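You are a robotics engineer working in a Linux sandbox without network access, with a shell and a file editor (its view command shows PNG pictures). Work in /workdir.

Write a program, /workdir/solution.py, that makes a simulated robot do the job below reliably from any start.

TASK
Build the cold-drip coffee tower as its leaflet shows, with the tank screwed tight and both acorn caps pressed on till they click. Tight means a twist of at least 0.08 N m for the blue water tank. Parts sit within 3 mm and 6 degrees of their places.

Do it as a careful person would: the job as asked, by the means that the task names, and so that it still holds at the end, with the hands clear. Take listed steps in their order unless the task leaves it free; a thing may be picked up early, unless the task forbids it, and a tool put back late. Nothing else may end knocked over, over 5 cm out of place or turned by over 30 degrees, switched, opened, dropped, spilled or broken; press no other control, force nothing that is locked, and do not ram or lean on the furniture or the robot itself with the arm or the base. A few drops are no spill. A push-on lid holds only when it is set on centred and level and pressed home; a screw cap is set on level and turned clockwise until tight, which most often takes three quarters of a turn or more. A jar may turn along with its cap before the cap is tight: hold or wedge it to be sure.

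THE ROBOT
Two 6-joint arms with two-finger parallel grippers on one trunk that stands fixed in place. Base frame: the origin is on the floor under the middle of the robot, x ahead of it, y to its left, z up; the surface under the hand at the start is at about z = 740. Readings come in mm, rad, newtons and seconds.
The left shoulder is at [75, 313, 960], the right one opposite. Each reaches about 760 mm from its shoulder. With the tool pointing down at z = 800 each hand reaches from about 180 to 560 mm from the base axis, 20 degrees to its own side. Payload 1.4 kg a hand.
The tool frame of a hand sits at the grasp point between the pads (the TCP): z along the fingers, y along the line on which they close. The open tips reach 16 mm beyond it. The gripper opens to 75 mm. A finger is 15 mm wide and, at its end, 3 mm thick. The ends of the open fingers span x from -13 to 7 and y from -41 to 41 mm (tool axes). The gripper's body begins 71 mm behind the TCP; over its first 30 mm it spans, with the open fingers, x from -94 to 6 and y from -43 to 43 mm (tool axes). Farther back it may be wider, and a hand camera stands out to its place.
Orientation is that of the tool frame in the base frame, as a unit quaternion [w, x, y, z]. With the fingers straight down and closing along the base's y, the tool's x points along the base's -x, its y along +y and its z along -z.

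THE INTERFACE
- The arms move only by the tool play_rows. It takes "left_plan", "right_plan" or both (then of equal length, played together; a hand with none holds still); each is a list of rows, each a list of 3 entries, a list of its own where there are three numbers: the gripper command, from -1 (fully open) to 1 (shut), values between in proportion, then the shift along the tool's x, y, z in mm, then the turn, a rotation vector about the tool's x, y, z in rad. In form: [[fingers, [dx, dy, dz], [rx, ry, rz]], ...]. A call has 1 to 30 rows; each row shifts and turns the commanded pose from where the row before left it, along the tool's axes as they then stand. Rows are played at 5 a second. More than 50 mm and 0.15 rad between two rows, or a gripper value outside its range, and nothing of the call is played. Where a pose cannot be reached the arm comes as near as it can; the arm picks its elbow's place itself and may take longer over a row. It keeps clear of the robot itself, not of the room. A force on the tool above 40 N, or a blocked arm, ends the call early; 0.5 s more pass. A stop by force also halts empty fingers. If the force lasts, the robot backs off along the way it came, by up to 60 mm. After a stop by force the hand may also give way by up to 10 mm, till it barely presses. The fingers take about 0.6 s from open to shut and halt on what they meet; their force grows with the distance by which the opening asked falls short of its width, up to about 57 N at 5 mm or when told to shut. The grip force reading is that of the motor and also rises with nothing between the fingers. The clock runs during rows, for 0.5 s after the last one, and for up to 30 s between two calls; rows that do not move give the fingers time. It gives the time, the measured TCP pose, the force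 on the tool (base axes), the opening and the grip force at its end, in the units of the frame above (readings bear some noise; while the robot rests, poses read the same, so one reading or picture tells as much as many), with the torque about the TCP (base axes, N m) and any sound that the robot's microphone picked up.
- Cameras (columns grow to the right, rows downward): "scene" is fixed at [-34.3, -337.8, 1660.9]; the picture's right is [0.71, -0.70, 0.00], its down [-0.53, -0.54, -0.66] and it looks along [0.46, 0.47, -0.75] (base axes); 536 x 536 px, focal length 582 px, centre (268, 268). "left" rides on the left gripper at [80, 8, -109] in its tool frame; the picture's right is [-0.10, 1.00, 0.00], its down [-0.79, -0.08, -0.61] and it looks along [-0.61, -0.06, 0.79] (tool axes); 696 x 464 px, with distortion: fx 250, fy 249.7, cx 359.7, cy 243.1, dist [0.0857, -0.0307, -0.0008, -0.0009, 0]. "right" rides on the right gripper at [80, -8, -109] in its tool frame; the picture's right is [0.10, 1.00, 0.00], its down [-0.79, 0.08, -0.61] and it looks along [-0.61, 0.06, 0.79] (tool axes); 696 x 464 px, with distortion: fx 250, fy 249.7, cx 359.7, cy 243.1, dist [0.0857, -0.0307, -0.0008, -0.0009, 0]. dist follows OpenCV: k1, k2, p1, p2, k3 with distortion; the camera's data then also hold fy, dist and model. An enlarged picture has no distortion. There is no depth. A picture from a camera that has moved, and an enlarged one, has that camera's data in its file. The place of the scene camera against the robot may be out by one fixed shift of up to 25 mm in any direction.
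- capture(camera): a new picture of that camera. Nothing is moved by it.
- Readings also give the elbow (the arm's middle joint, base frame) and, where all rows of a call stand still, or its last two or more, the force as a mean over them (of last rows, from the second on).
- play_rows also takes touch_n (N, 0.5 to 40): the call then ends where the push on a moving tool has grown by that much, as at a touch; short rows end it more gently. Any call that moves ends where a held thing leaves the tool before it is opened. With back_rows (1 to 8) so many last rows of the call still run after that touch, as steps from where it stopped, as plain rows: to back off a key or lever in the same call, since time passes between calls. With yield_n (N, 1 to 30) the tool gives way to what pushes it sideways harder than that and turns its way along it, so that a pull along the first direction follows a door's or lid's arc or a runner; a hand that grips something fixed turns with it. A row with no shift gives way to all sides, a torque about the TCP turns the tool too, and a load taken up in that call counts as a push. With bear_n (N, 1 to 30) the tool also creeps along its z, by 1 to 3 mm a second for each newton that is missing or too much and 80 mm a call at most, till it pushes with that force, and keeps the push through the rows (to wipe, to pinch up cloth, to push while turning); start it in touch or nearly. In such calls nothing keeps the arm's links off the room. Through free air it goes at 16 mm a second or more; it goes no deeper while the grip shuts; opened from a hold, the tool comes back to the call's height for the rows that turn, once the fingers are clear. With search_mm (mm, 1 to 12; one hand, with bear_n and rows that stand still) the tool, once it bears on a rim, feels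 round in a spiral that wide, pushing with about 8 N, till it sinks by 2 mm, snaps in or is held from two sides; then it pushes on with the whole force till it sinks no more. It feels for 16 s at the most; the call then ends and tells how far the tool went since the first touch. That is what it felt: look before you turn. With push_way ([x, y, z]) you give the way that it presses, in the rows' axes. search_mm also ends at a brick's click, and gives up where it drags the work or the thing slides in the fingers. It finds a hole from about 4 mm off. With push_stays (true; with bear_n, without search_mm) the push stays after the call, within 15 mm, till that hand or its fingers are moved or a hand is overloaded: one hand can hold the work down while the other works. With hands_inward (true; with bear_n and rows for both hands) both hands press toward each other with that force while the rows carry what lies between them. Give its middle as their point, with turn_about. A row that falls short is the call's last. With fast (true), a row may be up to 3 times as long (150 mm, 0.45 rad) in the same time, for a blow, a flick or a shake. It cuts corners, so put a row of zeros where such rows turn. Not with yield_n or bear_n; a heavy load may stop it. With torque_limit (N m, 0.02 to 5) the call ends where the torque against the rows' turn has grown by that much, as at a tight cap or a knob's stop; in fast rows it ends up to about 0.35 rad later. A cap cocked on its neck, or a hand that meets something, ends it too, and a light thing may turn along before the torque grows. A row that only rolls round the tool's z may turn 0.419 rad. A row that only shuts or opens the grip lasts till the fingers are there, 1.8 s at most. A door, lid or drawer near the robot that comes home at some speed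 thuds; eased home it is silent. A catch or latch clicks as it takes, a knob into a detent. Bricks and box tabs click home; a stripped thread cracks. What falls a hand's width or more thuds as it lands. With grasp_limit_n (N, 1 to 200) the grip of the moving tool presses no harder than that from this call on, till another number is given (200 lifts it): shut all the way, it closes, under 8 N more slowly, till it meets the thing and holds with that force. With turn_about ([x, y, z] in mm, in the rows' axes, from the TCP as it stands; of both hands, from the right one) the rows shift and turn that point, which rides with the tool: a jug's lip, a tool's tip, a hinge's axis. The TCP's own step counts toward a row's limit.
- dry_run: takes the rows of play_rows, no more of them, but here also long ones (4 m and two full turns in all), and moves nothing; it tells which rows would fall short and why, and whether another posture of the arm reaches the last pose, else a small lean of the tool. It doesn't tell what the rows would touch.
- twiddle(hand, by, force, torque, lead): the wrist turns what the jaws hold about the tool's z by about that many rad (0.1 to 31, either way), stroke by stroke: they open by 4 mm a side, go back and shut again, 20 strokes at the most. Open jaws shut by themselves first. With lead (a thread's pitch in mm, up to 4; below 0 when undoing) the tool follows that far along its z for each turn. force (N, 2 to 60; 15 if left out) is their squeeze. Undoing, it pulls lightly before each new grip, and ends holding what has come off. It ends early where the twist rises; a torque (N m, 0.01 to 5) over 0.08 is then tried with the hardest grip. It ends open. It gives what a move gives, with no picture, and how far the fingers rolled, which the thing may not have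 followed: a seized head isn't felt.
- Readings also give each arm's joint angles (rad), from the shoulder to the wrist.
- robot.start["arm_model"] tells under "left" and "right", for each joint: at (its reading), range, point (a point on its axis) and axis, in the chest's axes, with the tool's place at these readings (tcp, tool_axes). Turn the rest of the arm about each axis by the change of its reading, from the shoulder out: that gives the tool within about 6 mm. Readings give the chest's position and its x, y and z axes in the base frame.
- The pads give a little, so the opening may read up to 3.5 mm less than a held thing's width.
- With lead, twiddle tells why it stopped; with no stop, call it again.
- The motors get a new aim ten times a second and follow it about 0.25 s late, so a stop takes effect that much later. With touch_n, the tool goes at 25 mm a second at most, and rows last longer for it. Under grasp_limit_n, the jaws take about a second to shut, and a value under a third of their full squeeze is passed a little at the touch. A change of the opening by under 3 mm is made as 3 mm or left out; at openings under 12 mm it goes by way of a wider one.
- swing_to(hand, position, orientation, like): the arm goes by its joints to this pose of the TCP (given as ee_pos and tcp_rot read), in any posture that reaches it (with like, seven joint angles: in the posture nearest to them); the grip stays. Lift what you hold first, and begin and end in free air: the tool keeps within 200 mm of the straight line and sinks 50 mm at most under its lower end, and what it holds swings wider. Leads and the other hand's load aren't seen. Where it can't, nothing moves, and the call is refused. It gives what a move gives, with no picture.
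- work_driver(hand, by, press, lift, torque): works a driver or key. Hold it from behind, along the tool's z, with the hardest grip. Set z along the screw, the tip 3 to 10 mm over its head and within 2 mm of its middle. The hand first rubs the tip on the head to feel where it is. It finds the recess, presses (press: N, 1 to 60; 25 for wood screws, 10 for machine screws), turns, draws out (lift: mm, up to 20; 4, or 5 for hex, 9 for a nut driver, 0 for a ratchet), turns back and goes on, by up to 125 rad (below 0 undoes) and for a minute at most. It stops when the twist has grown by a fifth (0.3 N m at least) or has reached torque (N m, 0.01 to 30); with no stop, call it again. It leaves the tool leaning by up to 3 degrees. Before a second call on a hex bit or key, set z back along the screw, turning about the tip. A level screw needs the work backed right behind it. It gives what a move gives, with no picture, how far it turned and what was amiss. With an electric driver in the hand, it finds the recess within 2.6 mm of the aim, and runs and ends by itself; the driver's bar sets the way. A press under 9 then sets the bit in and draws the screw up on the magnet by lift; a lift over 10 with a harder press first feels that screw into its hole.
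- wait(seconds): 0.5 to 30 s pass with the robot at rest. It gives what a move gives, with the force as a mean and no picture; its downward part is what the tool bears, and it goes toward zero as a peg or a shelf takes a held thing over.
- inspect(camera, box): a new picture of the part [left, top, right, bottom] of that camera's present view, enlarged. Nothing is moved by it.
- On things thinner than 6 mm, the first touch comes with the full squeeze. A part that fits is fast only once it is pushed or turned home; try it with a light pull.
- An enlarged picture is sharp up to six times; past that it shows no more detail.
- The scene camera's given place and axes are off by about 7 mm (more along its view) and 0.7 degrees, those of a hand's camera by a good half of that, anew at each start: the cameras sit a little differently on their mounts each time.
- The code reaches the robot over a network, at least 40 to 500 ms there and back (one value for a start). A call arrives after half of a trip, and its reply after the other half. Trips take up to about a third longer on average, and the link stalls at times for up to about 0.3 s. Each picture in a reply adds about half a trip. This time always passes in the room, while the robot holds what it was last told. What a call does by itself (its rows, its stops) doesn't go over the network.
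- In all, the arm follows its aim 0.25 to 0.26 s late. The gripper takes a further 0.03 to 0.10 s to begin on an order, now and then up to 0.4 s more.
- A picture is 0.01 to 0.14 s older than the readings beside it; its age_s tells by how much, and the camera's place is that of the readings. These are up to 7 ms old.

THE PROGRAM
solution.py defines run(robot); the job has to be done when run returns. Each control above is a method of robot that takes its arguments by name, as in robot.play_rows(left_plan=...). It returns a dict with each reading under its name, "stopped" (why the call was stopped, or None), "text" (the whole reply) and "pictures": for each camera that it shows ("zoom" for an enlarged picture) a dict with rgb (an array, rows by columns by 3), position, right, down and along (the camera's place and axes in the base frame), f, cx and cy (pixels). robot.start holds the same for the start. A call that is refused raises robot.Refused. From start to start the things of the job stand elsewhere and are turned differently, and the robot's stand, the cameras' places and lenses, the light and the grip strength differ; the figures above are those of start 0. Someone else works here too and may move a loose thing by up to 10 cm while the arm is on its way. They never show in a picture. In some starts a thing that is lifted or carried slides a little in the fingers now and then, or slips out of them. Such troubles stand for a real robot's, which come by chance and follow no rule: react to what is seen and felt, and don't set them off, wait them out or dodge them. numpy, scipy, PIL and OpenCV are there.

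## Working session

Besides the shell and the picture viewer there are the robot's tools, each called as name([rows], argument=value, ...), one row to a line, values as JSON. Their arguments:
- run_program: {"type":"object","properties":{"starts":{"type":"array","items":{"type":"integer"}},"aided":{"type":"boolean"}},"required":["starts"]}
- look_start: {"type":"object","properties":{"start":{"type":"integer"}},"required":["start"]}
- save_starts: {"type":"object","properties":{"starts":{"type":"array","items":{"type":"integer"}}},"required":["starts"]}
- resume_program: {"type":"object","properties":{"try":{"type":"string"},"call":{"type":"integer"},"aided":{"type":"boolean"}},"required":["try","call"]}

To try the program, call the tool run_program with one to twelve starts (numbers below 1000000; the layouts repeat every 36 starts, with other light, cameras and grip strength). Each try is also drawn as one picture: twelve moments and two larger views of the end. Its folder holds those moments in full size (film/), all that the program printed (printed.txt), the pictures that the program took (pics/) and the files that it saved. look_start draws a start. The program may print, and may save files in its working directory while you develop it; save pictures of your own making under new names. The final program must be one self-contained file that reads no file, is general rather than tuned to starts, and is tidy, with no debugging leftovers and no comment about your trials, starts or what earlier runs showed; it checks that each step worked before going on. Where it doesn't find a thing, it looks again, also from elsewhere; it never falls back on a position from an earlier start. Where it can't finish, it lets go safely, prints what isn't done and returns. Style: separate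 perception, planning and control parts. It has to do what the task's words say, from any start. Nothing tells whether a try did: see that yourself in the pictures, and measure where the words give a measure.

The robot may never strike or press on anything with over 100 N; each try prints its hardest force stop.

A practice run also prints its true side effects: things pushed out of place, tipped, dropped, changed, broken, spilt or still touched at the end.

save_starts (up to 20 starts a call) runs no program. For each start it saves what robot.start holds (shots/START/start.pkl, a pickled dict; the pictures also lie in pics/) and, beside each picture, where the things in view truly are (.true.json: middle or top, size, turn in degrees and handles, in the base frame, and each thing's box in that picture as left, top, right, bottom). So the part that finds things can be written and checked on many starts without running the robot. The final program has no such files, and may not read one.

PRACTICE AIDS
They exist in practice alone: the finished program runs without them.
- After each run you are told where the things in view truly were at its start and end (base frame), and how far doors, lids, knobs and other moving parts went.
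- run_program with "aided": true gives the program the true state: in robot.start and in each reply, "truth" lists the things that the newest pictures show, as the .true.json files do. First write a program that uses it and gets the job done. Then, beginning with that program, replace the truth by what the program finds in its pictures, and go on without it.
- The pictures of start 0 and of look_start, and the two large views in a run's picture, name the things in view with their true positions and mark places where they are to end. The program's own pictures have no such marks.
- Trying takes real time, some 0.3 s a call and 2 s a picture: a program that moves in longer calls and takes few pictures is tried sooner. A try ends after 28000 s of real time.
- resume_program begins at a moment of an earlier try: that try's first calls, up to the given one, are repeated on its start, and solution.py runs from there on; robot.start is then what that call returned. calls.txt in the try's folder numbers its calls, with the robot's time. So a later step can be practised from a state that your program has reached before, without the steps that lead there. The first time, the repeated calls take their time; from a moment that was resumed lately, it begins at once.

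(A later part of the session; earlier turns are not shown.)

```bash
cd /workdir && cat src/10* src/30* src/60*
```

```text
"""Builds the cold-drip coffee tower with two soft arms and their hand cameras.

The file runs from the ground up: geometry, shapes, perception, planning, control, the job.
Lengths are in mm, angles in rad, forces in N; poses are 4 x 4 matrices in the base frame.
"""
import copy
import functools
import itertools
from typing import NamedTuple

import cv2
import numpy as np
from scipy.linalg import block_diag
from scipy.sparse import coo_matrix
from scipy.sparse.csgraph import connected_components
from scipy.spatial import ConvexHull
from scipy.spatial.transform import Rotation

# ======================================================================================
# Geometry and kinematics
# ======================================================================================

DEG = np.pi / 180
UP = np.array([0.0, 0.0, 1.0])
LEVEL = np.array([1.0, 1.0, 0.0])
TABLE_Z = 740.0
HANDS = ("left", "right")
SIDE = {"left": 1, "right": -1}
OTHER = {"left": "right", "right": "left"}
SHOULDER = {hand: np.array([60.0, 300.0 * side, 960.0]) for hand, side in SIDE.items()}
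SHOULDER_OUT, UPPER_ARM, FOREARM, FOREARM_RISE, WRIST_LINK = 20.0, 264.0, 245.0, 60.0, 74.05
WRIST_TO_TCP = np.array([44.0, 0.0, 166.3])
TOOL_AXES = np.array([[0.0, 0.0, 1.0], [0.0, 1.0, 0.0], [-1.0, 0.0, 0.0]])
JOINT_LOW = np.array([-2.583, -1.535, 0.035, -1.535, 0.035, -2.059])
JOINT_HIGH = np.array([3.019, 2.059, 3.054, 1.535, 3.106, 2.059])
FULL_OPENING = 75.0


def rot(vector):
    return cv2.Rodrigues(np.asarray(vector, float))[0]


def rotvec(matrix):
    return Rotation.from_matrix(matrix[:3, :3]).as_rotvec()


def pose(position=(0, 0, 0), turn=(0, 0, 0)):
    """A pose from a position and a rotation vector or matrix."""
    result = np.eye(4)
    result[:3, :3] = turn if np.ndim(turn) == 2 else rot(turn)
    result[:3, 3] = position
    return result


def inverse(frame):
    return pose(-frame[:3, 3] @ frame[:3, :3], frame[:3, :3].T)


def apply(frame, points):
    return np.asarray(points) @ frame[:3, :3].T + frame[:3, 3]


def shifted(frame, shift):
    return pose(frame[:3, 3] + shift, frame[:3, :3])


def turned(frame, turn, centre):
    """The frame turned by a rotation vector about a point, both in base axes."""
    return pose(centre, turn) @ shifted(frame, -np.asarray(centre))


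def blend(first, last, share):
    step = inverse(first) @ last
    return first @ pose(step[:3, 3] * share, rotvec(step) * share)


def norm(vectors):
    return np.sqrt(np.sum(np.square(vectors), axis=-1))


def unit(vectors):
    return vectors / (norm(vectors)[..., None] + 1e-12)


def wrapped(angle, period=2 * np.pi):
    return (angle + period / 2) % period - period / 2


def yaw_of(frame):
    return np.arctan2(frame[1, 0], frame[0, 0])


def tilt_of(frame):
    return np.arccos(np.clip(frame[2, 2], -1, 1))


def upright(frame):
    """The frame set upright by the shortest turn."""
    return turned(frame, unit(np.cross(frame[:3, 2], UP)) * tilt_of(frame), frame[:3, 3])


def adjoint(frame):
    """Maps a small shift and turn in the frame's own axes to a twist about the base origin."""
    result = np.zeros((6, 6))
    result[:3, :3] = result[3:, 3:] = frame[:3, :3]
    result[:3, 3:] = np.cross(frame[:3, 3], frame[:3, :3].T).T
    return result


def tool_pose(position, tilt, heading, roll=0.0):
    """The tool leaning by tilt from straight down toward heading; at no roll the jaws are level."""
    return pose(position, rot(heading * UP) @ rot([0, np.pi - tilt, 0]) @ rot(roll * UP))


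def bearing(hand, point):
    return np.arctan2(point[1] - SHOULDER[hand][1], point[0] - SHOULDER[hand][0])


def chain(hand, joints):
    """The tool's pose, and a point and the axis of each of the six joints."""
    side = SIDE[hand]
    plane = rot(-side * joints[0] * UP)
    upper, fore, wrist = (plane @ rot([0, pitch, 0]) for pitch in np.cumsum(joints[1:4]) - np.pi / 2)
    links = [SHOULDER[hand], plane[:, 0] * SHOULDER_OUT, upper[:, 0] * UPPER_ARM,
             fore @ [FOREARM, 0, FOREARM_RISE], wrist[:, 0] * WRIST_LINK, np.zeros(3)]
    points = np.cumsum(links, axis=0)
    tool = wrist @ rot(side * (joints[4] - np.pi / 2) * UP) @ rot([-side * joints[5], 0, 0]) @ TOOL_AXES
    axes = np.array([-side * UP, plane[:, 1], plane[:, 1], plane[:, 1], side * wrist[:, 2], -side * tool[:, 2]])
    return pose(points[5] + tool @ WRIST_TO_TCP, tool), points, axes


def forward(hand, joints):
    return chain(hand, joints)[0]


def solve_joints(hand, tools):
    """Joint angles for one tool pose or a stack of them, and how far (rad) they stay from any limit."""
    side = SIDE[hand]
    axes = tools[..., :3, :3]
    x, y, z = np.moveaxis(tools[..., :3, 3] - axes @ WRIST_TO_TCP - SHOULDER[hand], -1, 0)
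    yaw = np.arctan2(y, x)
    axes = axes @ TOOL_AXES.T
    cos, sin = np.cos(yaw)[..., None], np.sin(yaw)[..., None]
    ahead = cos * axes[..., 0, :] + sin * axes[..., 1, :]
    across = cos * axes[..., 1, :] - sin * axes[..., 0, :]
    pitch = np.arctan2(-axes[..., 2, 0], ahead[..., 0]) + np.pi / 2
    out = np.hypot(x, y) - SHOULDER_OUT - WRIST_LINK * np.sin(pitch)
    high = z - WRIST_LINK * np.cos(pitch)
    fore = np.hypot(FOREARM, FOREARM_RISE)
    stretch = (out ** 2 + high ** 2 - UPPER_ARM ** 2 - fore ** 2) / (2 * UPPER_ARM * fore)
    bend = np.arccos(np.clip(stretch, -1, 1))
    shoulder = np.arctan2(out, high) - np.arctan2(fore * np.sin(bend), UPPER_ARM + fore * np.cos(bend))
    elbow = bend + np.arctan2(FOREARM_RISE, FOREARM)
    joints = np.stack([-side * yaw, shoulder, elbow, pitch - shoulder - elbow,
                       np.pi / 2 + side * np.arcsin(np.clip(across[..., 0], -1, 1)),
                       side * np.arctan2(across[..., 2], across[..., 1])], axis=-1)
    room = np.minimum(joints - JOINT_LOW, JOINT_HIGH - joints).min(axis=-1)
    return joints, np.minimum(room, np.where(stretch < 1, bend / 4, 1 - stretch))


def travel(step):
    """About how far (mm) a change of the joint angles moves the hand's fastest point."""
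    return norm(step * np.array([500, 450, 350, 250, 220, 200]))


# ======================================================================================
# The kit and the hands
# ======================================================================================

POST_X = 64.0
PLAY = 0.6
DOME_CENTRE = 11.3
DOME = [(8.45 * np.cos(angle), DOME_CENTRE + 8.45 * np.sin(angle)) for angle in np.arange(0, 90, 15) * DEG]
SHAPES = {
    "base": Plate(179, 99.5, 26, 7.7, [(-POST_X, 6.4, 16, False), (POST_X, 6.4, 16, False), (0, 28.3, 16, False)]),
    "round-hole shelf": Plate(159.5, 57.5, 10, 4.5,
                              [(-POST_X, 5.6, 10, False), (POST_X, 5.6, 10, False), (0, 24.5, 10, False)]),
    "square-hole shelf": Plate(159.5, 47.5, 10, 4.5,
                               [(-POST_X, 5.6, 10, False), (POST_X, 5.6, 10, False), (0, 9.5, 10, True)]),
    "rack": Plate(230, 52, 22, 4.4),
    "block": Plate(160, 55, 40, 4),
    "cork pad": Lathe([(0, 0), (25.9, 0), (27.4, 1.5), (27.4, 7.8), (26.2, 9), (0, 9)], [3]),
    "carafe": Lathe([(0, 0), (24.8, 0), (27.25, 2.6), (27.25, 42), (21, 54), (21, 60), (18.2, 60), (18.2, 54),
                     (24.45, 41.3), (24.45, 4), (0, 4)], [5, 6], clear=True),
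    "funnel": Lathe([(4.9, 0), (16, 0), (17.4, 1.4), (17.4, 8), (23, 8), (23, 20), (4.9, 8)], [5, 6]),
    "two-pin post": Lathe([(0, 0), (3.8, 0), (5, 1.2), (5, 14), (9, 14), (9, 98), (5, 98), (5, 120.8), (3.8, 122),
                           (0, 122)], [5, 7]),
    "collar": Lathe([(21.45, 0), (22.7, 0), (23.9, 1.2), (23.9, 7), (28, 7), (28, 15), (22.55, 15), (21.45, 11.5)],
                    [5, 6]),
    "cup": Lathe([(0, 0), (18.8, 0), (20.8, 2), (20.8, 24), (26, 24), (26, 60), (23.1, 60), (23.1, 27), (18, 27),
                  (18, 4), (0, 4)], [5, 6], clear=True),
    "filter": Lathe([(0, 0), (16.3, 0), (17.3, 1), (17.3, 3), (2.5, 3), (2.5, 36), (6, 36), (6, 49), (5, 50), (0, 50)],
                    [3, 7]),
    "dish": Lathe([(5.9, 0), (21.3, 0), (22.5, 1.3), (22.5, 6), (26, 6), (26, 15), (23.35, 15), (22.2, 8.8), (5.9, 7)],
                  [5, 6, 8]),
    "socket post": Lathe([(0, 0), (9, 0), (9, 86), (5, 86), (5, 103.8), (3.8, 105), (0, 105)], [2, 4]),
    "acorn cap": Lathe([(0, 0), (8.45, 0), *DOME, (0, 19.75)], [2]),
    "valve": Keyed([(0, 0), (1.5, 0), (3.5, 9), (3.5, 31), (14, 31), (14, 46), (9.5, 46), (9.5, 33), (0, 33)],
                   [5, 6], 8.9, 11, 31),
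    "tank": Lathe([(0, 0), (9, 0), (9, 10), (28.05, 10), (28.05, 60.7), (25.2, 60.7), (25.2, 14), (0, 14)], [4, 5],
                  clear=True),
    "lid": Lathe([(0, 0), (23.1, 0), (24.6, 1.5), (24.6, 6), (28, 6), (28, 10), (27, 11), (7, 11), (7, 22.5),
                  (5.5, 24), (0, 24)], [5, 8]),
}

RACKED = [("two-pin post", 90, 8), ("two-pin post", 30, 8), ("socket post", -30, 6), ("socket post", -90, 6)]
TRAY = [cuboid((-58, 58), (-80, 80), (0, 4)), cuboid((-47, -37), (-80, 80), (0, 12)), cuboid((37, 47), (-80, 80), (0, 12))]
CORK_STAND = Lathe([(0, 0), (25, 0), (25, 12), (0, 12)])


class Part(NamedTuple):
    host: str  # the part of the tower that takes it
    seat: float  # the height of its foot over its host's foot
    width: float  # what it measures between the jaws
    tips: tuple  # heights over its foot at which the fingertips may end, the best first
    squeeze: float
    period: float = 0.0  # the turn that brings it onto itself; 0 if it is round
    rim: float = -np.inf  # the height over its seated foot at which the fingertips would meet the tower
    lead: float = 0.0  # how far it goes into its host before the fit gets close
    proud: float = 0.0  # how far it may stand above its seat till it is pressed or screwed home

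    @property
    def depth(self):
        """How far above its seat it is clear of its host."""
        return SHAPES[self.host].height - self.seat

    @property
    def entry(self):
        """How far above its seat it has to be centred."""
        return self.depth - self.lead


PARTS = {
    "cork pad": Part("base", 10, 54.8, (4.5,), 20, rim=16),
    "carafe": Part("base", 19, 54.5, (24,), 20),
    "funnel": Part("carafe", 52, 46, (10,), 20),
    "two-pin post": Part("base", 12, 18, (68, 76), 30),
    "round-hole shelf": Part("two-pin post", 98, 57.5, (-2, -5, 2), 35, np.pi),
    "collar": Part("round-hole shelf", 3, 56, (9,), 25, rim=7),
    "cup": Part("collar", -9, 52, (40,), 20),
    "filter": Part("cup", 4, 12, (39,), 20, lead=33),
    "dish": Part("cup", 54, 52, (7.5,), 20),
    "socket post": Part("two-pin post", 108, 18, (56, 64), 30),
    "square-hole shelf": Part("socket post", 86, 47.5, (-2, -5, 2), 35, np.pi),
    "acorn cap": Part("socket post", 96, 16.9, (4,), 55, rim=0, proud=1.5),
    "valve": Part("square-hole shelf", -21, 28, (34,), 30, np.pi / 2, rim=31, lead=9),
    "tank": Part("valve", 36, 56.1, (38,), 20, proud=6),
    "lid": Part("tank", 54.7, 14, (13.5,), 25),
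}
POSTS = ("two-pin post", "socket post")
PAIRED = (*POSTS, "acorn cap")
BURIED = ("cork pad", "filter")
# The leaflet's steps: each part, and the end of the tower that it goes to (0 for the middle).
STEPS = [(name, end) for name in PARTS for end in ((1, -1) if name in PAIRED else (0,))]

# A finger in tool axes, with y counted outward from its pad.
FINGER_END = [(7, 0, 16), (7, 3, 16), (-5, 0, 16), (-5, 3, 16), (-19, 0, 0), (-19, 5, 0),
              (7, 0, -11), (7, 7, -11), (-27, 0, -11), (-27, 7, -11)]
FINGER_ROOT = [(7, 0, -11), (7, 7, -11), (-27, 0, -11), (-27, 7, -11), (7, 23.5, -50), (-90, 23.5, -53), (-90, 4, -53),
               (7, 4.5, -66), (7, 23.5, -66), (-93, 4.5, -66), (-93, 23.5, -66)]
FINGERS = {side: [Convex(np.multiply(FINGER_END, [1, side, 1]), 5), Convex(np.multiply(FINGER_ROOT, [1, side, 1]), 11)]
           for side in (-1, 1)}
PALM = [cuboid((-94, 7), (-45, 45), (-92, -62)), cuboid((-76, -12), (-32, 32), (-200, -92), 20),
        cuboid((-12, 80), (-12, 12), (-135, -117))]
LINKS = [cuboid((-45, 310), (-45, 45), (-45, 45), 45), cuboid((-35, 285), (-35, 35), (-35, 70), 30),
         cuboid((-35, 105), (-36, 36), (-40, 40), 25)]
PINCH = np.array([2.0, 0.0, 14.0])
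CAMERA_CASE = cuboid((-21, 21), (-17, 17), (-28, -0.5))
# The edges that the left camera sees on its own open gripper; the right one is its mirror image.
GRIPPER_EDGES = [[(7, 40.7, 13.3), (7, 44.7, -9.6)], [(7, -40.6, 13.3), (7, -44.6, -9.6)],
                 [(7, 46.8, -15.3), (7, 60.1, -47.3)], [(7, -46.7, -15.3), (7, -60.1, -47.3)],
                 [(7, 8, -62.4), (7, 25, -62.4)], [(7, 34, -67.3), (7, 57, -67.3)], [(7, -44, -61), (7, -59, -61)]]


# ======================================================================================
# Control: the joints are springs with friction, so the command has to lead the wanted pose
# ======================================================================================

class Arm:
    """Moves one hand by rows, and keeps track of the joint angles that it is commanded to."""
    STIFFNESS = np.array([80.0, 80.0, 80.0, 10.0, 10.0, 10.0]) * 1000
    FRICTION_LAG = np.array([4.0, 12.0, 7.0, 7.0, 4.0, 4.0]) / 1000
    BRISK, GENTLE, CREEP = 36.0, 12.0, 4.0  # mm a row
    GAIN = 0.45  # the share of a miss that one call corrects
    STRIDE = 2.5  # a step down
    STALL, STALL_IN_AIR = 11.0, 25.0  # how far the command may go down while the tool stands still
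    TURN_WEIGHT = 2.5  # what a turn of the tool counts against a turn of a joint
    MM_PER_RAD = 300.0
    MOST_ROWS = 30

    def __init__(self, robot, hand, hands):
        self.robot, self.hand, self.hands = robot, hand, hands
        self.command, self.jaws, self.in_step = hand.joints, -1.0, True
        self.trim, self.heard = np.zeros(6), ""

    def call(self, control, **arguments):
        reply = getattr(self.robot, control)(**arguments)
        for hand in self.hands:
            hand.read(reply)
        self.heard += str(reply.get("heard", ""))
        return reply

    def steps(self, route):
        """The tool's steps, in its own axes, between sets of joint angles."""
        tools = [forward(self.hand.name, joints) for joints in route]
        return [inverse(first) @ last for first, last in zip(tools, tools[1:])]

    def play(self, commands, **options):
        """Plays a row for each set of joint angles; a call that ends early leaves the command where the arm is."""
        name, commands = self.hand.name, np.clip(commands, JOINT_LOW + 0.005, JOINT_HIGH - 0.005)
        for start in range(0, len(commands), self.MOST_ROWS):
            some = commands[start:start + self.MOST_ROWS]
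            rows = [[self.jaws, step[:3, 3].tolist(), rotvec(step).tolist()] for step in self.steps([self.command, *some])]
            reply = self.call("play_rows", **{f"{name}_plan": rows}, **options)
            self.command = some[-1]
            if reply["stopped"] or "out of reach" in reply["text"]:
                self.command, self.in_step = self.hand.joints, False
                raise Setback(f"the {name} arm stopped: {reply['stopped'] or 'out of reach'}")

    def follow(self, route, pace):
        """Goes through sets of joint angles, easing in and out."""
        route = np.vstack([np.linspace(first, last, 8) for first, last in zip([self.command, *route], route)])
        lengths = [max(norm(step[:3, 3]), self.MM_PER_RAD * norm(rotvec(step))) for step in self.steps(route)]
        marks = np.r_[0, np.cumsum(np.add(lengths, 1e-6))]
        count = int(marks[-1] / pace) + 3
        strides = np.minimum(np.minimum(np.arange(count), np.arange(count)[::-1]) + 1, 3)
        reached = np.cumsum(strides) / strides.sum() * marks[-1]
        self.play(np.array([np.interp(reached, marks, angles) for angles in route.T]).T)

    def regain_step(self):
        """Makes the command known again after a call has ended early; the hand has to be in free air."""
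        if not self.in_step:
            tool = forward(self.hand.name, self.hand.joints)
            self.command, self.in_step = self.hand.joints, True
            self.call("swing_to", hand=self.hand.name, position=tool[:3, 3].tolist(),
                      orientation=np.roll(Rotation.from_matrix(tool[:3, :3]).as_quat(), 1).tolist(),
                      like=np.insert(self.hand.joints, 2, 0).tolist())

    def trace(self, tools, pace):
        """Goes through poses, leading each joint by its friction and by what it has lately fallen short."""
        route = np.array([self.hand.joints_for(tool)[0] for tool in tools])
        self.follow(route + self.trim + self.FRICTION_LAG * np.tanh(np.gradient(route, axis=0) * len(route) / 0.005), pace)
        self.trim = self.trim + 0.15 * np.clip(route[-1] - self.hand.joints, -0.012, 0.012)

    def slide(self, tool, pace=GENTLE):
        """Goes in a straight line to a pose."""
        self.trace([blend(self.hand.pose, tool, share) for share in np.linspace(0, 1, 6)], pace)

    def jacobian(self, point):
        """How a point that rides with the tool moves with the joints."""
        twists = self.hand.joint_twists()
        return twists[:3] + np.cross(twists[3:].T, apply(self.hand.pose, point)).T

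    def correction(self, shift, point, tool):
        """A small change of the joints that shifts a point on the tool, while the tool turns toward a pose."""
        rows = np.vstack([self.jacobian(point), self.TURN_WEIGHT * self.hand.joint_twists()[3:]])
        wanted = np.r_[shift, self.TURN_WEIGHT * self.GAIN * rotvec(tool @ inverse(self.hand.pose))]
        return np.linalg.solve(rows.T @ rows + np.eye(6), rows.T @ wanted)

    def nudge(self, shift, point, tool):
        self.play([self.command + self.correction(shift, point, tool)])

    def bear(self, push, point, tool):
        """Pushes down harder by some newtons at a point on the tool, and keeps it over where a pose has it."""
        lead = -push * self.jacobian(point)[2] / self.STIFFNESS
        self.follow([self.command + lead + self.correction(self.GAIN * self.miss(tool, point) * LEVEL, point, tool)], self.GENTLE)

    def turn(self, angle, point, tool):
        """Turns the tool on from a pose about the upright through a point on it, and gives the new pose."""
        goal = turned(tool, angle * UP, apply(tool, point))
        step = self.hand.joints_for(goal)[0] - self.hand.joints_for(tool)[0]
        self.follow([self.command + step + self.correction(self.GAIN * self.miss(tool, point) * LEVEL, point, tool)], self.BRISK)
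        return goal

    def miss(self, tool, point):
        """The way from a point on the tool to where a pose has it."""
        return apply(tool, point) - apply(self.hand.pose, point)

    def steer(self, tool, point, across, high, tries=14):
        """Brings a point on the tool to where a pose has it, within tolerances across and in height."""
        self.slide(tool)
        for _ in range(tries):
            miss = self.miss(tool, point)
            if norm(miss[:2]) < across and abs(miss[2]) < high:
                return True
            self.nudge(miss * (0.6, 0.6, 0.9), point, tool)
        return False

    def lower(self, tool, point, mouth):
        """Lowers a point on the tool to where a pose has it, most closely on line at the height of a mouth.

        Where something holds it up, it stops and takes the push off again. Tells whether it got there.
        """
        lowest, behind = np.inf, 0.0
        for _ in range(50):
            miss, height = self.miss(tool, point), apply(self.hand.pose, point)[2] - mouth
            if miss[2] > -0.5:
                return True
            if height < lowest - 1.2:
                lowest, behind = height, 0.0
            if behind > (self.STALL if height < 2 else self.STALL_IN_AIR):
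                break
            stride = self.STRIDE * (norm(miss[:2]) < 0.9 + 0.3 * abs(height))
            self.nudge(self.GAIN * miss * LEVEL - stride * UP, point, tool)
            behind += stride
        self.nudge(behind * UP, point, tool)
        return False

    def ease(self):
        """Takes all push and twist off the tool."""
        self.follow([self.hand.joints], self.GENTLE)

    def twist(self):
        """The clockwise twist (N m) about the upright that the last joint puts out, its own friction included."""
        lead = self.command[5] - self.hand.joints[5]
        return -self.STIFFNESS[5] / 1000 * lead / self.hand.joint_twists()[5, 5]

    def grips(self, width):
        return -4.5 < self.hand.opening - width < 2.5 and self.hand.squeeze > 4

    def open(self, width):
        self.jaws = 1 - 2 * width / FULL_OPENING
        self.play([self.command], grasp_limit_n=200)

    def shut(self, squeeze):
        self.jaws = 1.0
        self.play([self.command] * 2, grasp_limit_n=squeeze)
```

```bash
cd /workdir && cat src/43* src/44* src/50*
```

```text
class Finder:
    """Proposes places for upright shapes from maps of the edges that many views agree on at each height."""
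    CELL, LEVEL = 1.25, 3.0

    def __init__(self, views, low, high):
        self.views, self.low = views, np.array(low, float)
        self.size = tuple(int(span / self.CELL) for span in np.subtract(high, low))
        self.masks = [view.free_of_gripper() for view in views]
        self.maps = {}

    def edge_map(self, level):
        if level not in self.maps:
            total, weight = 0.0, 0.3
            for view, mask in zip(self.views, self.masks):
                camera = inverse(view.camera)
                lens = np.array([[view.focal, 0, view.centre[0]], [0, view.focal, view.centre[1]], [0, 0, 1]])
                warp = lens @ np.c_[camera[:3, :2] * self.CELL, apply(camera, [*self.low, level * self.LEVEL])]
                image, seen = (cv2.warpPerspective(source, warp, self.size, flags=cv2.INTER_LINEAR | cv2.WARP_INVERSE_MAP)
                               for source in (view.image, mask))
                eye = view.camera[:3, 3] - [*self.low, level * self.LEVEL]
                x, y = (((np.arange(self.size[k]) * self.CELL - eye[k]) / eye[2]).astype(np.float32) for k in (0, 1))
                share = cv2.erode(seen, np.ones((7, 7), np.uint8)) / (1 + (x ** 2 + y[:, None] ** 2) ** 2)
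                total = total + edge_field(image, 2 * Outline.FAINTEST) * share[..., None]
                weight = weight + share
            self.maps[level] = (total / weight[..., None]).astype(np.float16)
        return self.maps[level].astype(np.float32)

    def merits(self, rows):
        """For each cell, how well the edge rows (point and tangent about the origin) lie on the maps there."""
        half = int(np.abs(rows[:, :2]).max() / self.CELL) + 2
        levels, total = np.rint(rows[:, 2] / self.LEVEL), 0.0
        for level in np.unique(levels):
            some = rows[levels == level]
            stamp = np.zeros((2 * half + 1, 2 * half + 1, 2), np.float32)
            cells = np.rint(some[:, :2] / self.CELL).astype(int) + half
            np.add.at(stamp, (cells[:, 1], cells[:, 0]), -doubled(some[:, 3:5]))
            total = total + cv2.matchTemplate(cv2.copyMakeBorder(self.edge_map(level), *[half] * 4, 0), stamp, cv2.TM_CCORR)
        return total / len(rows)

    def propose(self, shape, foot, count):
        """The likeliest poses of a shape whose foot is at a given height."""
        rows = shape.top_edges(self.CELL)
        best, yaws = np.full(self.size[::-1], -1.0), np.zeros(self.size[::-1])
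        for yaw in np.arange(0, np.pi, 3.5 / shape.radius) if isinstance(shape, Plate) else [0.0]:
            frame = pose(foot * UP, yaw * UP)
            merits = self.merits(np.c_[apply(frame, rows[:, :3]), rows[:, 3:] @ frame[:3, :3].T])
            yaws[merits > best] = yaw
            best = np.maximum(best, merits)
        frames = []
        for _ in range(count):
            cell = cv2.minMaxLoc(best)[3]
            frames.append(pose([*(self.low + np.multiply(cell, self.CELL)), foot], yaws[cell[::-1]] * UP))
            cv2.circle(best, cell, 5, -1, -1)
        return frames


class Setback(Exception):
    """A step didn't come out as planned."""


class Lost(Setback):
    """A thing isn't where it was taken to be."""

    def __init__(self, thing):
        super().__init__(f"the {thing.name} isn't where it should be")
        self.thing = thing


class Scene:
    """What is known of the table: the things of the kit, the tower so far and the fixed surroundings."""
    # For each thing that can be found by itself: its foot's height over the table, and the support that proves it.
    FINDABLE = {"base": (0, 0.5), "round-hole shelf": (12, 0.55), "square-hole shelf": (12, 0.6), "rack": (0, 0.55),
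                "block": (0, 0.45), "cork pad": (12, 0.33), "carafe": (0, 0.35), "funnel": (0, 0.45), "collar": (0, 0.45),
                "cup": (0, 0.32), "filter": (0, 0.35), "dish": (0, 0.4), "valve": (9, 0.4), "tank": (30, 0.35),
                "lid": (0, 0.45), "acorn cap": (0, 0.42)}
    WALL_Y = 700.0

    def __init__(self, hands):
        self.hands, self.things, self.tower, self.tray = hands, [], {}, None
        self.fixtures = [(cuboid((200, 1200), (-900, 900), (600, TABLE_Z), 500), np.eye(4)),
                         (cuboid((-500, 1200), (self.WALL_Y, 900), (0, 2000), 500), np.eye(4))]

    def named(self, name):
        return [thing for thing in self.things if thing.name == name]

    def loose(self, name):
        return [thing for thing in self.named(name) if thing not in self.tower.values()]

    def held_by(self, hand):
        return [thing for thing in self.things if thing.parent is hand]

    def screens(self):
        """All that a camera can't see through."""
        solids = [(thing.shape, thing.pose) for thing in self.things if not thing.shape.clear]
        return solids + [solid for hand in self.hands.values() for solid in hand.solids()]

    def stand(self, thing, frame, doubt=2.0):
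        """Notes that a thing stands upright at a pose, with a doubt (mm, degrees) as to where on the table."""
        thing.settle(upright(frame), (doubt, doubt, 0.5, 0, 0, doubt * isinstance(thing.shape, Plate)))
        if thing not in self.things:
            self.things.append(thing)

    def forget(self, thing):
        self.things = [other for other in self.things if other is not thing]
        self.tower = {step: part for step, part in self.tower.items() if part is not thing}

    def seat(self, name, end):
        """Where a part belongs, and the part of the tower that takes it."""
        part = PARTS[name]
        hosts = [(host, at) for (kind, at), host in self.tower.items() if kind == part.host and at * end >= 0]
        mouths = [apply(host.pose, (0 if at else end * POST_X, 0, part.seat + part.entry)) for host, at in hosts]
        along = mouths[0] - mouths[1] if len(hosts) == 2 else hosts[0][0].pose[:3, 0]
        return pose(np.mean(mouths, axis=0) - part.entry * UP, np.arctan2(along[1], along[0]) * UP), hosts[0][0]

    def straighten(self):
        """Expects the tower to stand plumb where its base was last seen, with each part within the play of its seat."""
        for step, thing in self.tower.items():
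            if thing.name == "base":
                self.stand(thing, shifted(thing.pose, (TABLE_Z - thing.position[2]) * UP))
            else:
                (seat, host), part = self.seat(*step), PARTS[thing.name]
                height = np.clip(thing.position[2] - seat[2, 3], 0, part.proud)
                spread = (PLAY, PLAY, 1.0 if part.proud else 0.4, 0.5, 0.5, 0.7 * bool(part.period))
                thing.settle(shifted(seat, height * UP), spread, host)

    def place_camera(self, view):
        """Finds the play of a view's arm from the known things in it."""
        screens = [(thing.shape, thing.pose) for thing in self.things if not thing.shape.clear]
        Fit([view.hand]).add([view], self.things, screens + view.hand.solids(), search=True)

    def examine(self, views, name, frame, doubt):
        """Fits an upright thing near a pose to the views; gives its support and its pose."""
        body = Body(name, SHAPES[name])
        body.settle(frame, (doubt, doubt, 0.5, 0, 0, 2 * isinstance(body.shape, Plate)))
        others = [thing for thing in self.things if thing.name != name or norm(thing.position - body.position) > 10]
        screens = [(thing.shape, thing.pose) for thing in [body, *others] if not thing.shape.clear]
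        fit = Fit([body])
        for view in views:
            fit.add([view], [body], view.hand.solids() + screens)
        fit.refine((4, 3, 2))
        support = fit.support(body)
        body.deviation[2] = 0
        return support, body.pose

    def sightings(self, finder, name):
        """The poses in which the finder's views show a thing of a kind, the surest first."""
        foot, proof = self.FINDABLE[name]
        frames = finder.propose(SHAPES[name], TABLE_Z + foot, 8 if name == "acorn cap" else 3)
        found = sorted((self.examine(finder.views, name, frame, 3) for frame in frames), key=lambda option: -option[0])
        return [frame for support, frame in found if support > proof]

    def posts_in_rack(self, views, name):
        """The poses of the racked posts of a kind; two of a kind share an end, the one that the views bear out."""
        options = [(0, [])]
        for rack, way in itertools.product(self.named("rack"), (1, -1)):
            posts = [(kind, *self.examine(views, kind, rack.pose @ pose((way * along, 0, foot)), 1.5))
                     for kind, along, foot in RACKED]
            options.append((sum(support for _, support, _ in posts),
                            [frame for kind, support, frame in posts if kind == name and support > 0.4]))
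        return max(options, key=lambda option: option[0])[1]

    def missing(self):
        return [name for name in [*self.FINDABLE, *POSTS] if len(self.named(name)) < 1 + (name in PAIRED)]

    def take_stock(self, views):
        """Looks in the views for all that is missing of the kit."""
        finder = Finder(views, (250, -340), (850, 730))
        for name in self.missing():
            for frame in self.posts_in_rack(views, name) if name in POSTS else self.sightings(finder, name):
                if name in self.missing() and all(norm(frame[:3, 3] - thing.position) > 10 for thing in self.things):
                    self.stand(Body(name, SHAPES[name]), frame)

    def add_holders(self):
        """Adds what the cork and the shelves lie on, and turns the valve's hidden square as its block is turned."""
        cork, lower, upper, valve, block = (self.named(name)[0] for name in (
            "cork pad", "round-hole shelf", "square-hole shelf", "valve", "block"))
        self.tray = pose([*(lower.position + upper.position)[:2] / 2, TABLE_Z], lower.pose[:3, :3])
        self.fixtures += [(piece, self.tray) for piece in TRAY] + [(CORK_STAND, pose([*cork.position[:2], TABLE_Z]))]
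        self.stand(valve, pose(valve.position, block.pose[:3, :3]))

    def begin_tower(self):
        """Makes the base the tower's first part, with its end 1 to the left."""
        base = self.tower["base", 0] = self.named("base")[0]
        self.stand(base, pose(base.position, yaw_of(base.pose) % np.pi * UP))

    def add_leaflet(self, spots):
        """Adds the leaflet as a slab: the leaning plane that holds the most spots of texture behind the kit."""
        spots = spots[np.all((spots > (600, -60, TABLE_Z + 30)) & (spots < (1050, self.WALL_Y - 40, 1050)), axis=1)]
        triples = spots[np.random.default_rng(0).integers(len(spots), size=(500, 3))]
        normals = unit(np.cross(triples[:, 1] - triples[:, 0], triples[:, 2] - triples[:, 0]))
        on_plane = np.abs(np.einsum("nmi,ni->nm", spots - triples[:, :1], normals)) < 5
        spots = spots[on_plane[np.argmax(on_plane.sum(axis=1) * (np.abs(normals[:, 0]) > 0.6))]]
        normal = np.linalg.svd(spots - spots.mean(axis=0), full_matrices=False)[2][2]
        normal *= np.sign(normal[0])
        level = unit(np.cross(UP, normal))
        frame = pose(spots.mean(axis=0), np.c_[normal, level, np.cross(normal, level)])
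        low, high = np.percentile(apply(inverse(frame), spots), (0.5, 99.5), axis=0)
        self.fixtures.append((cuboid((0, 60), (low[1] - 40, high[1] + 40), (-300, high[2] + 60), 500), frame))


class Eyes:
    """Takes pictures with the hand cameras and brings the scene into line with them."""

    def __init__(self, robot, scene):
        self.robot, self.scene = robot, scene

    def view(self, hand, box):
        return View(self.robot.inspect(camera=hand.name, box=box)["pictures"]["zoom"], hand)

    def close_up(self, hand, points):
        """An enlarged view that takes in the points."""
        lens = self.robot.start["pictures"][hand.name]
        size = np.array(lens["rgb"].shape[1::-1])
        local = apply(inverse(hand.pose @ hand.mount), points)
        pixels = local[:, :2] / np.maximum(local[:, 2:], 20) * lens["f"] + (lens["cx"], lens["cy"])
        margin = 22 * lens["f"] / np.median(norm(local))
        half = size / 2 * np.clip(np.max((np.ptp(pixels, axis=0) + 2 * margin) / size), 1 / 5.5, 1)
        centre = np.clip((pixels.min(axis=0) + pixels.max(axis=0)) / 2, half, size - half)
        return self.view(hand, np.rint([*(centre - half), *(centre + half)]).astype(int).tolist())

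    def look(self, hands, points, groups):
        """Fits groups of bodies to close-ups of the points, beginning with the camera that gives the better fit."""
        views = [self.close_up(hand, points) for hand in hands]
        fit = Fit(list(dict.fromkeys([*hands, *(link for group in groups for body in group for link in body.lineage())])))
        before, results = fit.state(), []
        for order in itertools.permutations(views[::-1]):
            fit.restore(before)
            fit.seek(order, groups, self.scene.screens)
            supports = [fit.support(*group, view=view) for group in groups for view in views]
            results.append((sum(supports), fit.state()))
            if min(supports) > 0.7:
                break
        fit.restore(max(results, key=lambda result: result[0])[1])
        return fit


# ======================================================================================
# Planning: grips, postures and paths that keep clear of the scene
# ======================================================================================

STANDOFF, LIFT, HOVER = 55.0, 50.0, 22.0
JAW_GAP = 7.0


def backed_off(tool, distance=STANDOFF):
    return tool @ pose((0, 0, -distance))


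def open_width(thing):
    return min(PARTS[thing.name].width + 2 * JAW_GAP, FULL_OPENING)


def tip_height(name, grip):
    """How high over a part's foot the fingertips end with a grip on it."""
    return min(apply(grip, FINGERS[side][0].skin + (0, side * PARTS[name].width / 2, 0))[:, 2].min() for side in FINGERS)


def drop_height(name, grip):
    """How far above its seat a part has to be let go because the fingers can't follow it."""
    return max(PARTS[name].rim + 1 - tip_height(name, grip), 0.0)


class Station(NamedTuple):
    """A place at which a thing is taken or let go."""
    frame: np.ndarray
    rise: float  # how far the thing goes straight up from there
    period: float = 0.0  # the thing may be turned there by multiples of this; 0 if any turn will do
    in_tower: bool = False


class Planner:
    """Plans for one hand in the scene as it stands; bodies to ignore are no obstacles."""
    LEAST_ROOM = 0.05
    WIDE_BERTH, ARM_MARGIN = 25.0, 35.0
    RAISED = np.array([-0.1, 1.35, 0.9])

    def __init__(self, scene, hand, ignore=()):
        self.scene, self.hand = scene, hand
        self.load = [apply(inverse(hand.pose) @ thing.pose, thing.shape.skin)
                     for thing in scene.held_by(hand) if thing not in ignore]
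        self.obstacles = scene.fixtures + [(thing.shape, thing.pose) for thing in scene.things
                                           if thing.parent is not hand and thing not in ignore]
        other = scene.hands[OTHER[hand.name]]
        if other not in ignore:
            self.avoid(other)

    def avoid(self, hand, margin=ARM_MARGIN):
        self.obstacles += [(Padded(shape, margin), frame) for shape, frame in hand.solids()]

    def skin(self, joints, opening=None):
        """Points all over the arm and its load."""
        hand = self.hand.at(joints, opening)
        return np.vstack([apply(frame, shape.skin) for shape, frame in hand.solids()]
                         + [apply(hand.pose, points) for points in self.load])

    def gaps(self, points, extra=()):
        """How far each point is from the nearest obstacle, up to a wide berth."""
        gaps = np.full(len(points), self.WIDE_BERTH)
        low, high = points.min(axis=0), points.max(axis=0)
        for shape, frame in [*self.obstacles, *extra]:
            centre = apply(frame, (shape.low + shape.high) / 2)
            half = np.abs(frame[:3, :3]) @ (shape.high - shape.low) / 2 + self.WIDE_BERTH
            if np.all(centre + half > low) and np.all(centre - half < high):
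                near = np.nonzero(np.all(np.abs(points - centre) < half, axis=1))[0]
                gaps[near] = np.minimum(gaps[near], shape.distance(apply(inverse(frame), points[near])))
        return gaps

    def is_roomy(self, joints):
        return self.gaps(self.skin(joints)).min() >= self.WIDE_BERTH

    def strain(self, tools):
        """What it costs the arm to take all these poses; infinite if it can't."""
        joints, rooms = zip(*map(self.hand.joints_for, tools))
        if min(rooms) < self.LEAST_ROOM:
            return np.inf
        return 60 * max(0.22 - min(rooms), 0) ** 2 + 0.6 * (joints[0][4] - np.pi / 2) ** 2 + 0.25 * joints[0][5] ** 2

    def crowding(self, tool, opening, extra):
        """What it costs that the open hand comes near other things on its way to a pose; infinite if it touches."""
        cost = 0.0
        for distance in (0, STANDOFF / 2, STANDOFF):
            points = self.skin(self.hand.joints_for(backed_off(tool, distance))[0], opening)
            wanted = np.clip(0.13 * (norm(points - apply(tool, PINCH)) - opening / 2), 1.5, 20)
            share = np.min(self.gaps(points, extra) / wanted)
            if share < 0.3:
                return np.inf
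            cost = max(cost, 8 * max(1 - share, 0) ** 2)
        return cost

    def best_turn(self, thing, grip, station):
        """The cost and the tool's pose for the turn of a thing at a station that suits a grip best."""
        top = station.frame[:3, 3] + station.rise * UP
        frame = shifted(station.frame, station.in_tower * (drop_height(thing.name, grip) + 1) * UP)
        extra = [] if thing.parent is self.hand else [(thing.shape, frame)]
        turns = np.arange(0, 6.28, station.period or 12 * DEG)
        tools = np.array([frame @ pose(turn=angle * UP) @ grip for angle in turns])
        tools = tools[solve_joints(self.hand.name, tools)[1] > -0.15]
        strains = [self.strain([tool, shifted(tool, top - frame[:3, 3]), backed_off(tool)]) for tool in tools]
        best = (np.inf, None)
        for index in np.argsort(strains):
            if strains[index] < best[0]:
                cost = strains[index] + self.crowding(tools[index], open_width(thing), extra)
                best = min(best, (cost, tools[index]), key=lambda option: option[0])
        return best

    def best_grip(self, thing, destination=None):
        """The tool's pose for taking a thing so that it can be brought to a station; None if there is none."""
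        best = (np.inf, None)
        for cost, grip in sorted(grips_for(thing.name), key=lambda option: option[0]):
            if cost < best[0]:
                taking, tool = self.best_turn(thing, grip, Station(thing.pose, LIFT, PARTS[thing.name].period))
                cost += taking
                if destination and cost < best[0]:
                    cost += self.best_turn(thing, grip, destination)[0]
                best = min(best, (cost, tool), key=lambda option: option[0])
        return best[1]

    def free_spots(self, thing):
        """Stations on the table with room around them for a thing, the roomiest and nearest to the left arm first."""
        spots = np.array(list(itertools.product(range(360, 600, 20), range(-140, 640, 20), [TABLE_Z + 8.0])))
        room = np.min([shape.distance(apply(inverse(frame), spots)) for shape, frame in self.obstacles[1:]], axis=0)
        room -= thing.shape.radius
        merits = np.minimum(room, 40) - 0.1 * norm(spots - SHOULDER["left"]) - 0.1 * norm(spots - thing.position)
        return [Station(pose(spots[index] - 8 * UP), LIFT) for index in np.argsort(-merits) if room[index] > 12]

    def hook(self, shelf, pull):
        """The pose in which the shut fingertips reach into a shelf's middle hole to draw it along; None if there is none."""
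        best = (np.inf, None)
        for tilt, swing in itertools.product(np.arange(20, 56, 5) * DEG, np.arange(-30, 31, 10) * DEG):
            tool = tool_pose(shelf.position + 3 * UP, tilt, bearing(self.hand.name, shelf.position) + swing) @ pose((-5, 0, -16))
            cost = self.strain([tool, shifted(tool, 30 * UP), shifted(tool, pull)]) + tilt ** 2
            if cost < best[0]:
                cost += sum(self.crowding(shifted(tool, share * pull), 0, []) for share in (0, 0.5, 1))
                best = min(best, (cost, tool), key=lambda option: option[0])
        return best[1]

    def swing(self, thing, way):
        """How far the hand can circle a thing that it holds, counter-clockwise (way 1) or clockwise (-1)."""
        angle = 0.0
        while abs(angle) < 100 * DEG:
            tool = turned(self.hand.pose, (angle + way * 5 * DEG) * UP, thing.position)
            if self.strain([tool, backed_off(tool, 30)]) > 2 or self.crowding(tool, open_width(thing), []) > 1:
                break
            angle += way * 5 * DEG
        return angle

    def path(self, goal):
        """The shortest of some ways by raised postures to the goal's joints that keeps its distance."""
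        ends = (self.hand.joints, goal)
        tips = [forward(self.hand.name, joints)[:3, 3] for joints in ends]
        slack = [self.gaps(self.skin(joints)).min() for joints in ends]

        @functools.cache
        def margin(first, last):
            least = np.inf
            for joints in np.linspace(first, last, int(travel(np.subtract(last, first)) / 25) + 2):
                tip = forward(self.hand.name, joints)[:3, 3]
                wanted = min(self.WIDE_BERTH, *(0.7 * gap - 1 + 0.15 * norm(tip - end) for gap, end in zip(slack, tips)))
                least = min(least, self.gaps(self.skin(joints)).min() - wanted)
                if least < -10:
                    break
            return least

        def detours(joints):
            raised = np.r_[joints[0], self.RAISED, joints[4:]]
            return ([joints + share * (raised - joints) for share in (0, 0.25, 0.55, 1)]
                    + [joints - [0, angle, 0, 0, 0, 0] for angle in (0.1, 0.22, 0.4)])

        routes = [[ends[0], first, last, goal] for first, last in itertools.product(*map(detours, ends))]
        best = (-10.0, None)
        for route in sorted(routes, key=lambda route: sum(map(travel, np.diff(route, axis=0)))):
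            least = min(margin(tuple(first), tuple(last)) for first, last in zip(route, route[1:]))
            best = max(best, (least, route[1:]), key=lambda option: option[0])
            if least >= 0:
                break
        return best[1]

    def watch_post(self, points, screens, other_eye):
        """The joints from which this hand's camera best sees the points, across the sight of another eye."""
        centre, options = points.mean(axis=0), []
        for swing, dip, distance in itertools.product(np.arange(-60, 61, 15) * DEG, np.array([15, 28, 40]) * DEG, (270, 340, 430)):
            heading = bearing(self.hand.name, centre) + swing
            eye = centre - distance * tool_pose(centre, np.pi / 2 - dip, heading)[:3, 2]
            tool = tool_pose(eye, 57 * DEG - dip, heading) @ pose(-self.hand.mount[:3, 3])
            alike = unit(eye - centre) @ unit(other_eye - centre)
            cost = self.strain([tool]) + 3 * alike ** 2 + distance / 300 - dip
            if np.isfinite(cost):
                options.append((cost + 4 * hidden(points, eye, screens).mean(), self.hand.joints_for(tool)[0]))
        options.sort(key=lambda option: option[0])
        return next((joints for _, joints in options if self.is_roomy(joints)), None)


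def grips_for(name):
    """Ways to hold a part: what each costs, and the tool's pose in the part's frame.

    The jaws close level, but a board may also be pinched by two opposite edges, with the hand leaning across it.
    """
    part, board = PARTS[name], isinstance(SHAPES[name], Plate)
    tilts = np.arange(-45, 46, 15) if board else np.arange(10, 81, 5)
    leans = np.array([0, -7, 7, -13, 13] if board else [0]) * DEG
    headings = np.arange(0, part.period, 15 * DEG) if part.period and not board else [0.0]
    for tilt, lean, heading, (rank, tips) in itertools.product(tilts * DEG, leans, headings, enumerate(part.tips)):
        grip = pose(turn=(lean, 0, 0)) @ tool_pose((0, 0, 0), tilt, heading) @ pose(-PINCH)
        lowest = min(apply(grip, FINGERS[side][0].skin + (0, side * part.width / 2, 0))[:, 2].min() for side in FINGERS)
        if bool(lean) == (tips < -3):
            yield 1.5 * tilt ** 2 + 3 * abs(lean) + 0.3 * rank, shifted(grip, (tips - lowest) * UP)
```

```bash
cd /workdir && cat dev/harness.py dev/t1.py
```

```text
# appended to the program in development
import sys, os, pickle, time, traceback
sys.path.insert(0, '/workdir/dev')
import lib0
cv2.setNumThreads(1)
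np.set_printoptions(precision=1, suppress=True, linewidth=220)
DEV = dict(n=0, calls=0, t=0.0)
class Rec(lib0.Rec):
    def _put(s, name, kw, r):
        DEV['calls'] += name != 'start'; DEV['t'] = r.get('time_s', DEV['t'])
        if r.get('truth'): DEV['truth'] = r['truth']
        extra = [l for l in r.get('text', '').split('\n') if l and not l.startswith(('left', 'right', 'chest', 'time', 'head'))]
        if name not in ('inspect', 'start', 'capture') and (extra or r.get('stopped')): print('   TEXT', DEV['calls'], r.get('stopped'), extra)
        super()._put(name, kw, r)
def overlay(view, outlines):
    im = np.ascontiguousarray(view.image[..., ::-1])
    for o in outlines:
        if o.view is view:
            for a, k in zip(o.project()[0], o.matches()):
                if np.all(np.abs(a) < 5000): cv2.circle(im, (int(a[0]*16), int(a[1]*16)), 14, (0,255,0) if k else (0,0,255), -1, cv2.LINE_AA, 4)
    return im[::-1, ::-1]
def six(T): return np.r_[T[:3, 3], rotvec(T) / DEG]
def dump(obj, name):
    import types
    mod = sys.modules.setdefault('sol', types.ModuleType('sol'))
    for k, v in list(globals().items()):
        if isinstance(v, type) and v.__module__ in (__name__, 'sol'): v.__module__ = 'sol'; setattr(mod, k, v)
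    class P(pickle.Pickler):
        def persistent_id(s, o):
            if isinstance(o, (Lathe, Plate)): return next((k for k, v in SHAPES.items() if v is o), None)
    with open(name, 'wb') as f: P(f).dump(obj)
def undump(name):
    class U(pickle.Unpickler):
        def persistent_load(s, k): return SHAPES[k]
        def find_class(s, m, n): return globals()[n] if m == 'sol' else super().find_class(m, n)
    return U(open(name, 'rb')).load()
def wrap(cls, name):
    def deco(f):
        old = getattr(cls, name); setattr(cls, name, lambda *a, **k: f(old, *a, **k))
    return deco
@wrap(Eyes, 'close_up')
def _(old, self, *a, **k):
    v = old(self, *a, **k); DEV.setdefault('views', []).append((v, DEV['calls'])); return v
@wrap(Eyes, 'look')
def _(old, self, hands, points, groups, *a, **k):
    DEV['n'] += 1; DEV['views'] = []; t = time.process_time(); thing = groups[-1][-1]; before = thing.pose
    dump((self.scene, hands, points, groups), 'L/%03d.pkl' % DEV['n'])
    fit = old(self, hands, points, groups, *a, **k)
    line = '  look %d c%d t%.0f cpu%.1f %s sup %.2f moved %s' % (DEV['n'], DEV['calls'], DEV['t'], time.process_time() - t, thing.name[:7], fit.support(thing), np.r_[thing.position - before[:3, 3], rotvec(thing.pose @ inverse(before)) / DEG])
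    if len(groups) > 1:
        line += ' tower ' + ' '.join('%d' % (100 * fit.support(b)) for b in groups[0])
        if DEV.get('step'): line += ' off seat %s tilt %.1f' % (thing.position - self.scene.seat(*DEV['step'])[0][:3, 3], tilt_of(thing.pose) / DEG)
    line += ' hand ' + ' '.join('%.1f' % norm(h.deviation) for h in hands)
    print(line)
    cv2.imwrite('L/%03d.jpg' % DEV['n'], np.hstack([cv2.resize(overlay(v, fit.outlines), (696, 464)) for v, _ in DEV['views']]))
    pickle.dump([(c, v.nominal_focal, v.centre) for v, c in DEV['views']], open('L/%03d.views' % DEV['n'], 'wb'))
    return fit
@wrap(Arm, 'steer')
def _(old, self, tool, point, *a, **k):
    c = DEV['calls']; r = old(self, tool, point, *a, **k)
    print('   steer', DEV['calls'] - c, r, apply(self.hand.pose, point) - apply(tool, point), 'rot', rotvec(self.hand.pose @ inverse(tool)) / DEG); return r
@wrap(Arm, 'lower')
def _(old, self, tool, point, *a, **k):
    c = DEV['calls']; DEV['trail'] = []; r = old(self, tool, point, *a, **k)
    print('   lower', DEV['calls'] - c, r, ' '.join('%.1f,%.1f,%.1f' % tuple(-m) for m in DEV['trail'] + [self.miss(tool, point)]), 'rot', rotvec(self.hand.pose @ inverse(tool)) / DEG); return r
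@wrap(Arm, 'correction')
def _(old, self, shift, point, tool):
    DEV.setdefault('trail', []).append(self.miss(tool, point)); return old(self, shift, point, tool)
@wrap(Builder, 'press')
def _(old, self, arm, *a, **k):
    DEV['trail'] = []; r = old(self, arm, *a, **k)
    print('   press', r, 3 * len(DEV['trail']), 'N', arm.heard, ' '.join('%.1f,%.1f,%.1f' % tuple(-m) for m in DEV['trail'][1:])); return r
@wrap(Arm, 'call')
def _(old, self, *a, **k):
    self.robot.tag = dict(h=self.hand.name, before=self.command, where=[f.name for f in traceback.extract_stack()[-14:] if f.name not in ('_', '<lambda>')]); return old(self, *a, **k)
@wrap(Arm, 'shut')
def _(old, self, *a, **k):
    p = self.hand.pose; r = old(self, *a, **k); T = self.hand.pose
    print('   shut', self.hand.name, self.hand.opening, 'tilt %.0f head %.0f' % (np.arccos(-T[2,2]) / DEG, np.arctan2(T[1,2], T[0,2]) / DEG), 'hand moved', six(inverse(p) @ T)); return r
def begin(robot, state=None):
    sys.stdout = open('out.txt', 'w', buffering=1); os.makedirs('L', exist_ok=True)
    robot = Rec(robot); B = Builder(robot)
    if state:
        scene, arms = undump(state); B.hands = scene.hands; B.scene = B.eyes.scene = scene
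        for n, arm in B.arms.items():
            arm.hand, arm.hands = B.hands[n], list(B.hands.values()); arm.command, arm.jaws, arm.in_step = arms[n]
    return B
def checkpoint(B, name):
    dump((B.scene, {n: (a.command, a.jaws, a.in_step) for n, a in B.arms.items()}), 'L/state_%s.pkl' % name); print('CHECKPOINT', name, 'call', DEV['calls'], 't', DEV['t'], 'cpu %.0f' % time.process_time(), 'rss', __import__('resource').getrusage(0).ru_maxrss // 1024, time.strftime('%H:%M'))
def fail():
    e = sys.exc_info()[1]; print('FAIL', repr(e), [(f.name, f.lineno) for f in traceback.extract_tb(e.__traceback__) if f.name not in ('_', '<lambda>')])
def begin_at(robot, run, look, call, hand='left', jaws=1.0):
    robot.start['pictures'] = {h: robot.capture(camera=h)['pictures'][h] for h in HANDS}
    B = begin(robot); L = lib0.load('/workdir/runs/' + run)
    scene = undump('/workdir/runs/%s/L/%03d.pkl' % (run, look))[0]; B.hands = scene.hands; B.scene = B.eyes.scene = scene
    for n, arm in B.arms.items():
        arm.hand, arm.hands = B.hands[n], list(B.hands.values()); arm.hand.read(robot.start)
        arm.command = next((e['tag']['before'] for e in L[call + 1:] if e['name'] != 'inspect' and e['tag']['h'] == n), arm.hand.joints)
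    B.arms[hand].jaws = jaws
    return B
def truth(name): return next((t for t in DEV['truth'] if name in t['name']), None)
def run(robot):
    B = begin(robot)
    try:
        B.survey(); checkpoint(B, 'survey')
        for k, step in enumerate(STEPS):
            DEV['step'] = step; print('STEP', step); B.accomplish(step); checkpoint(B, k)
    except Exception: fail(); checkpoint(B, 'end')
```

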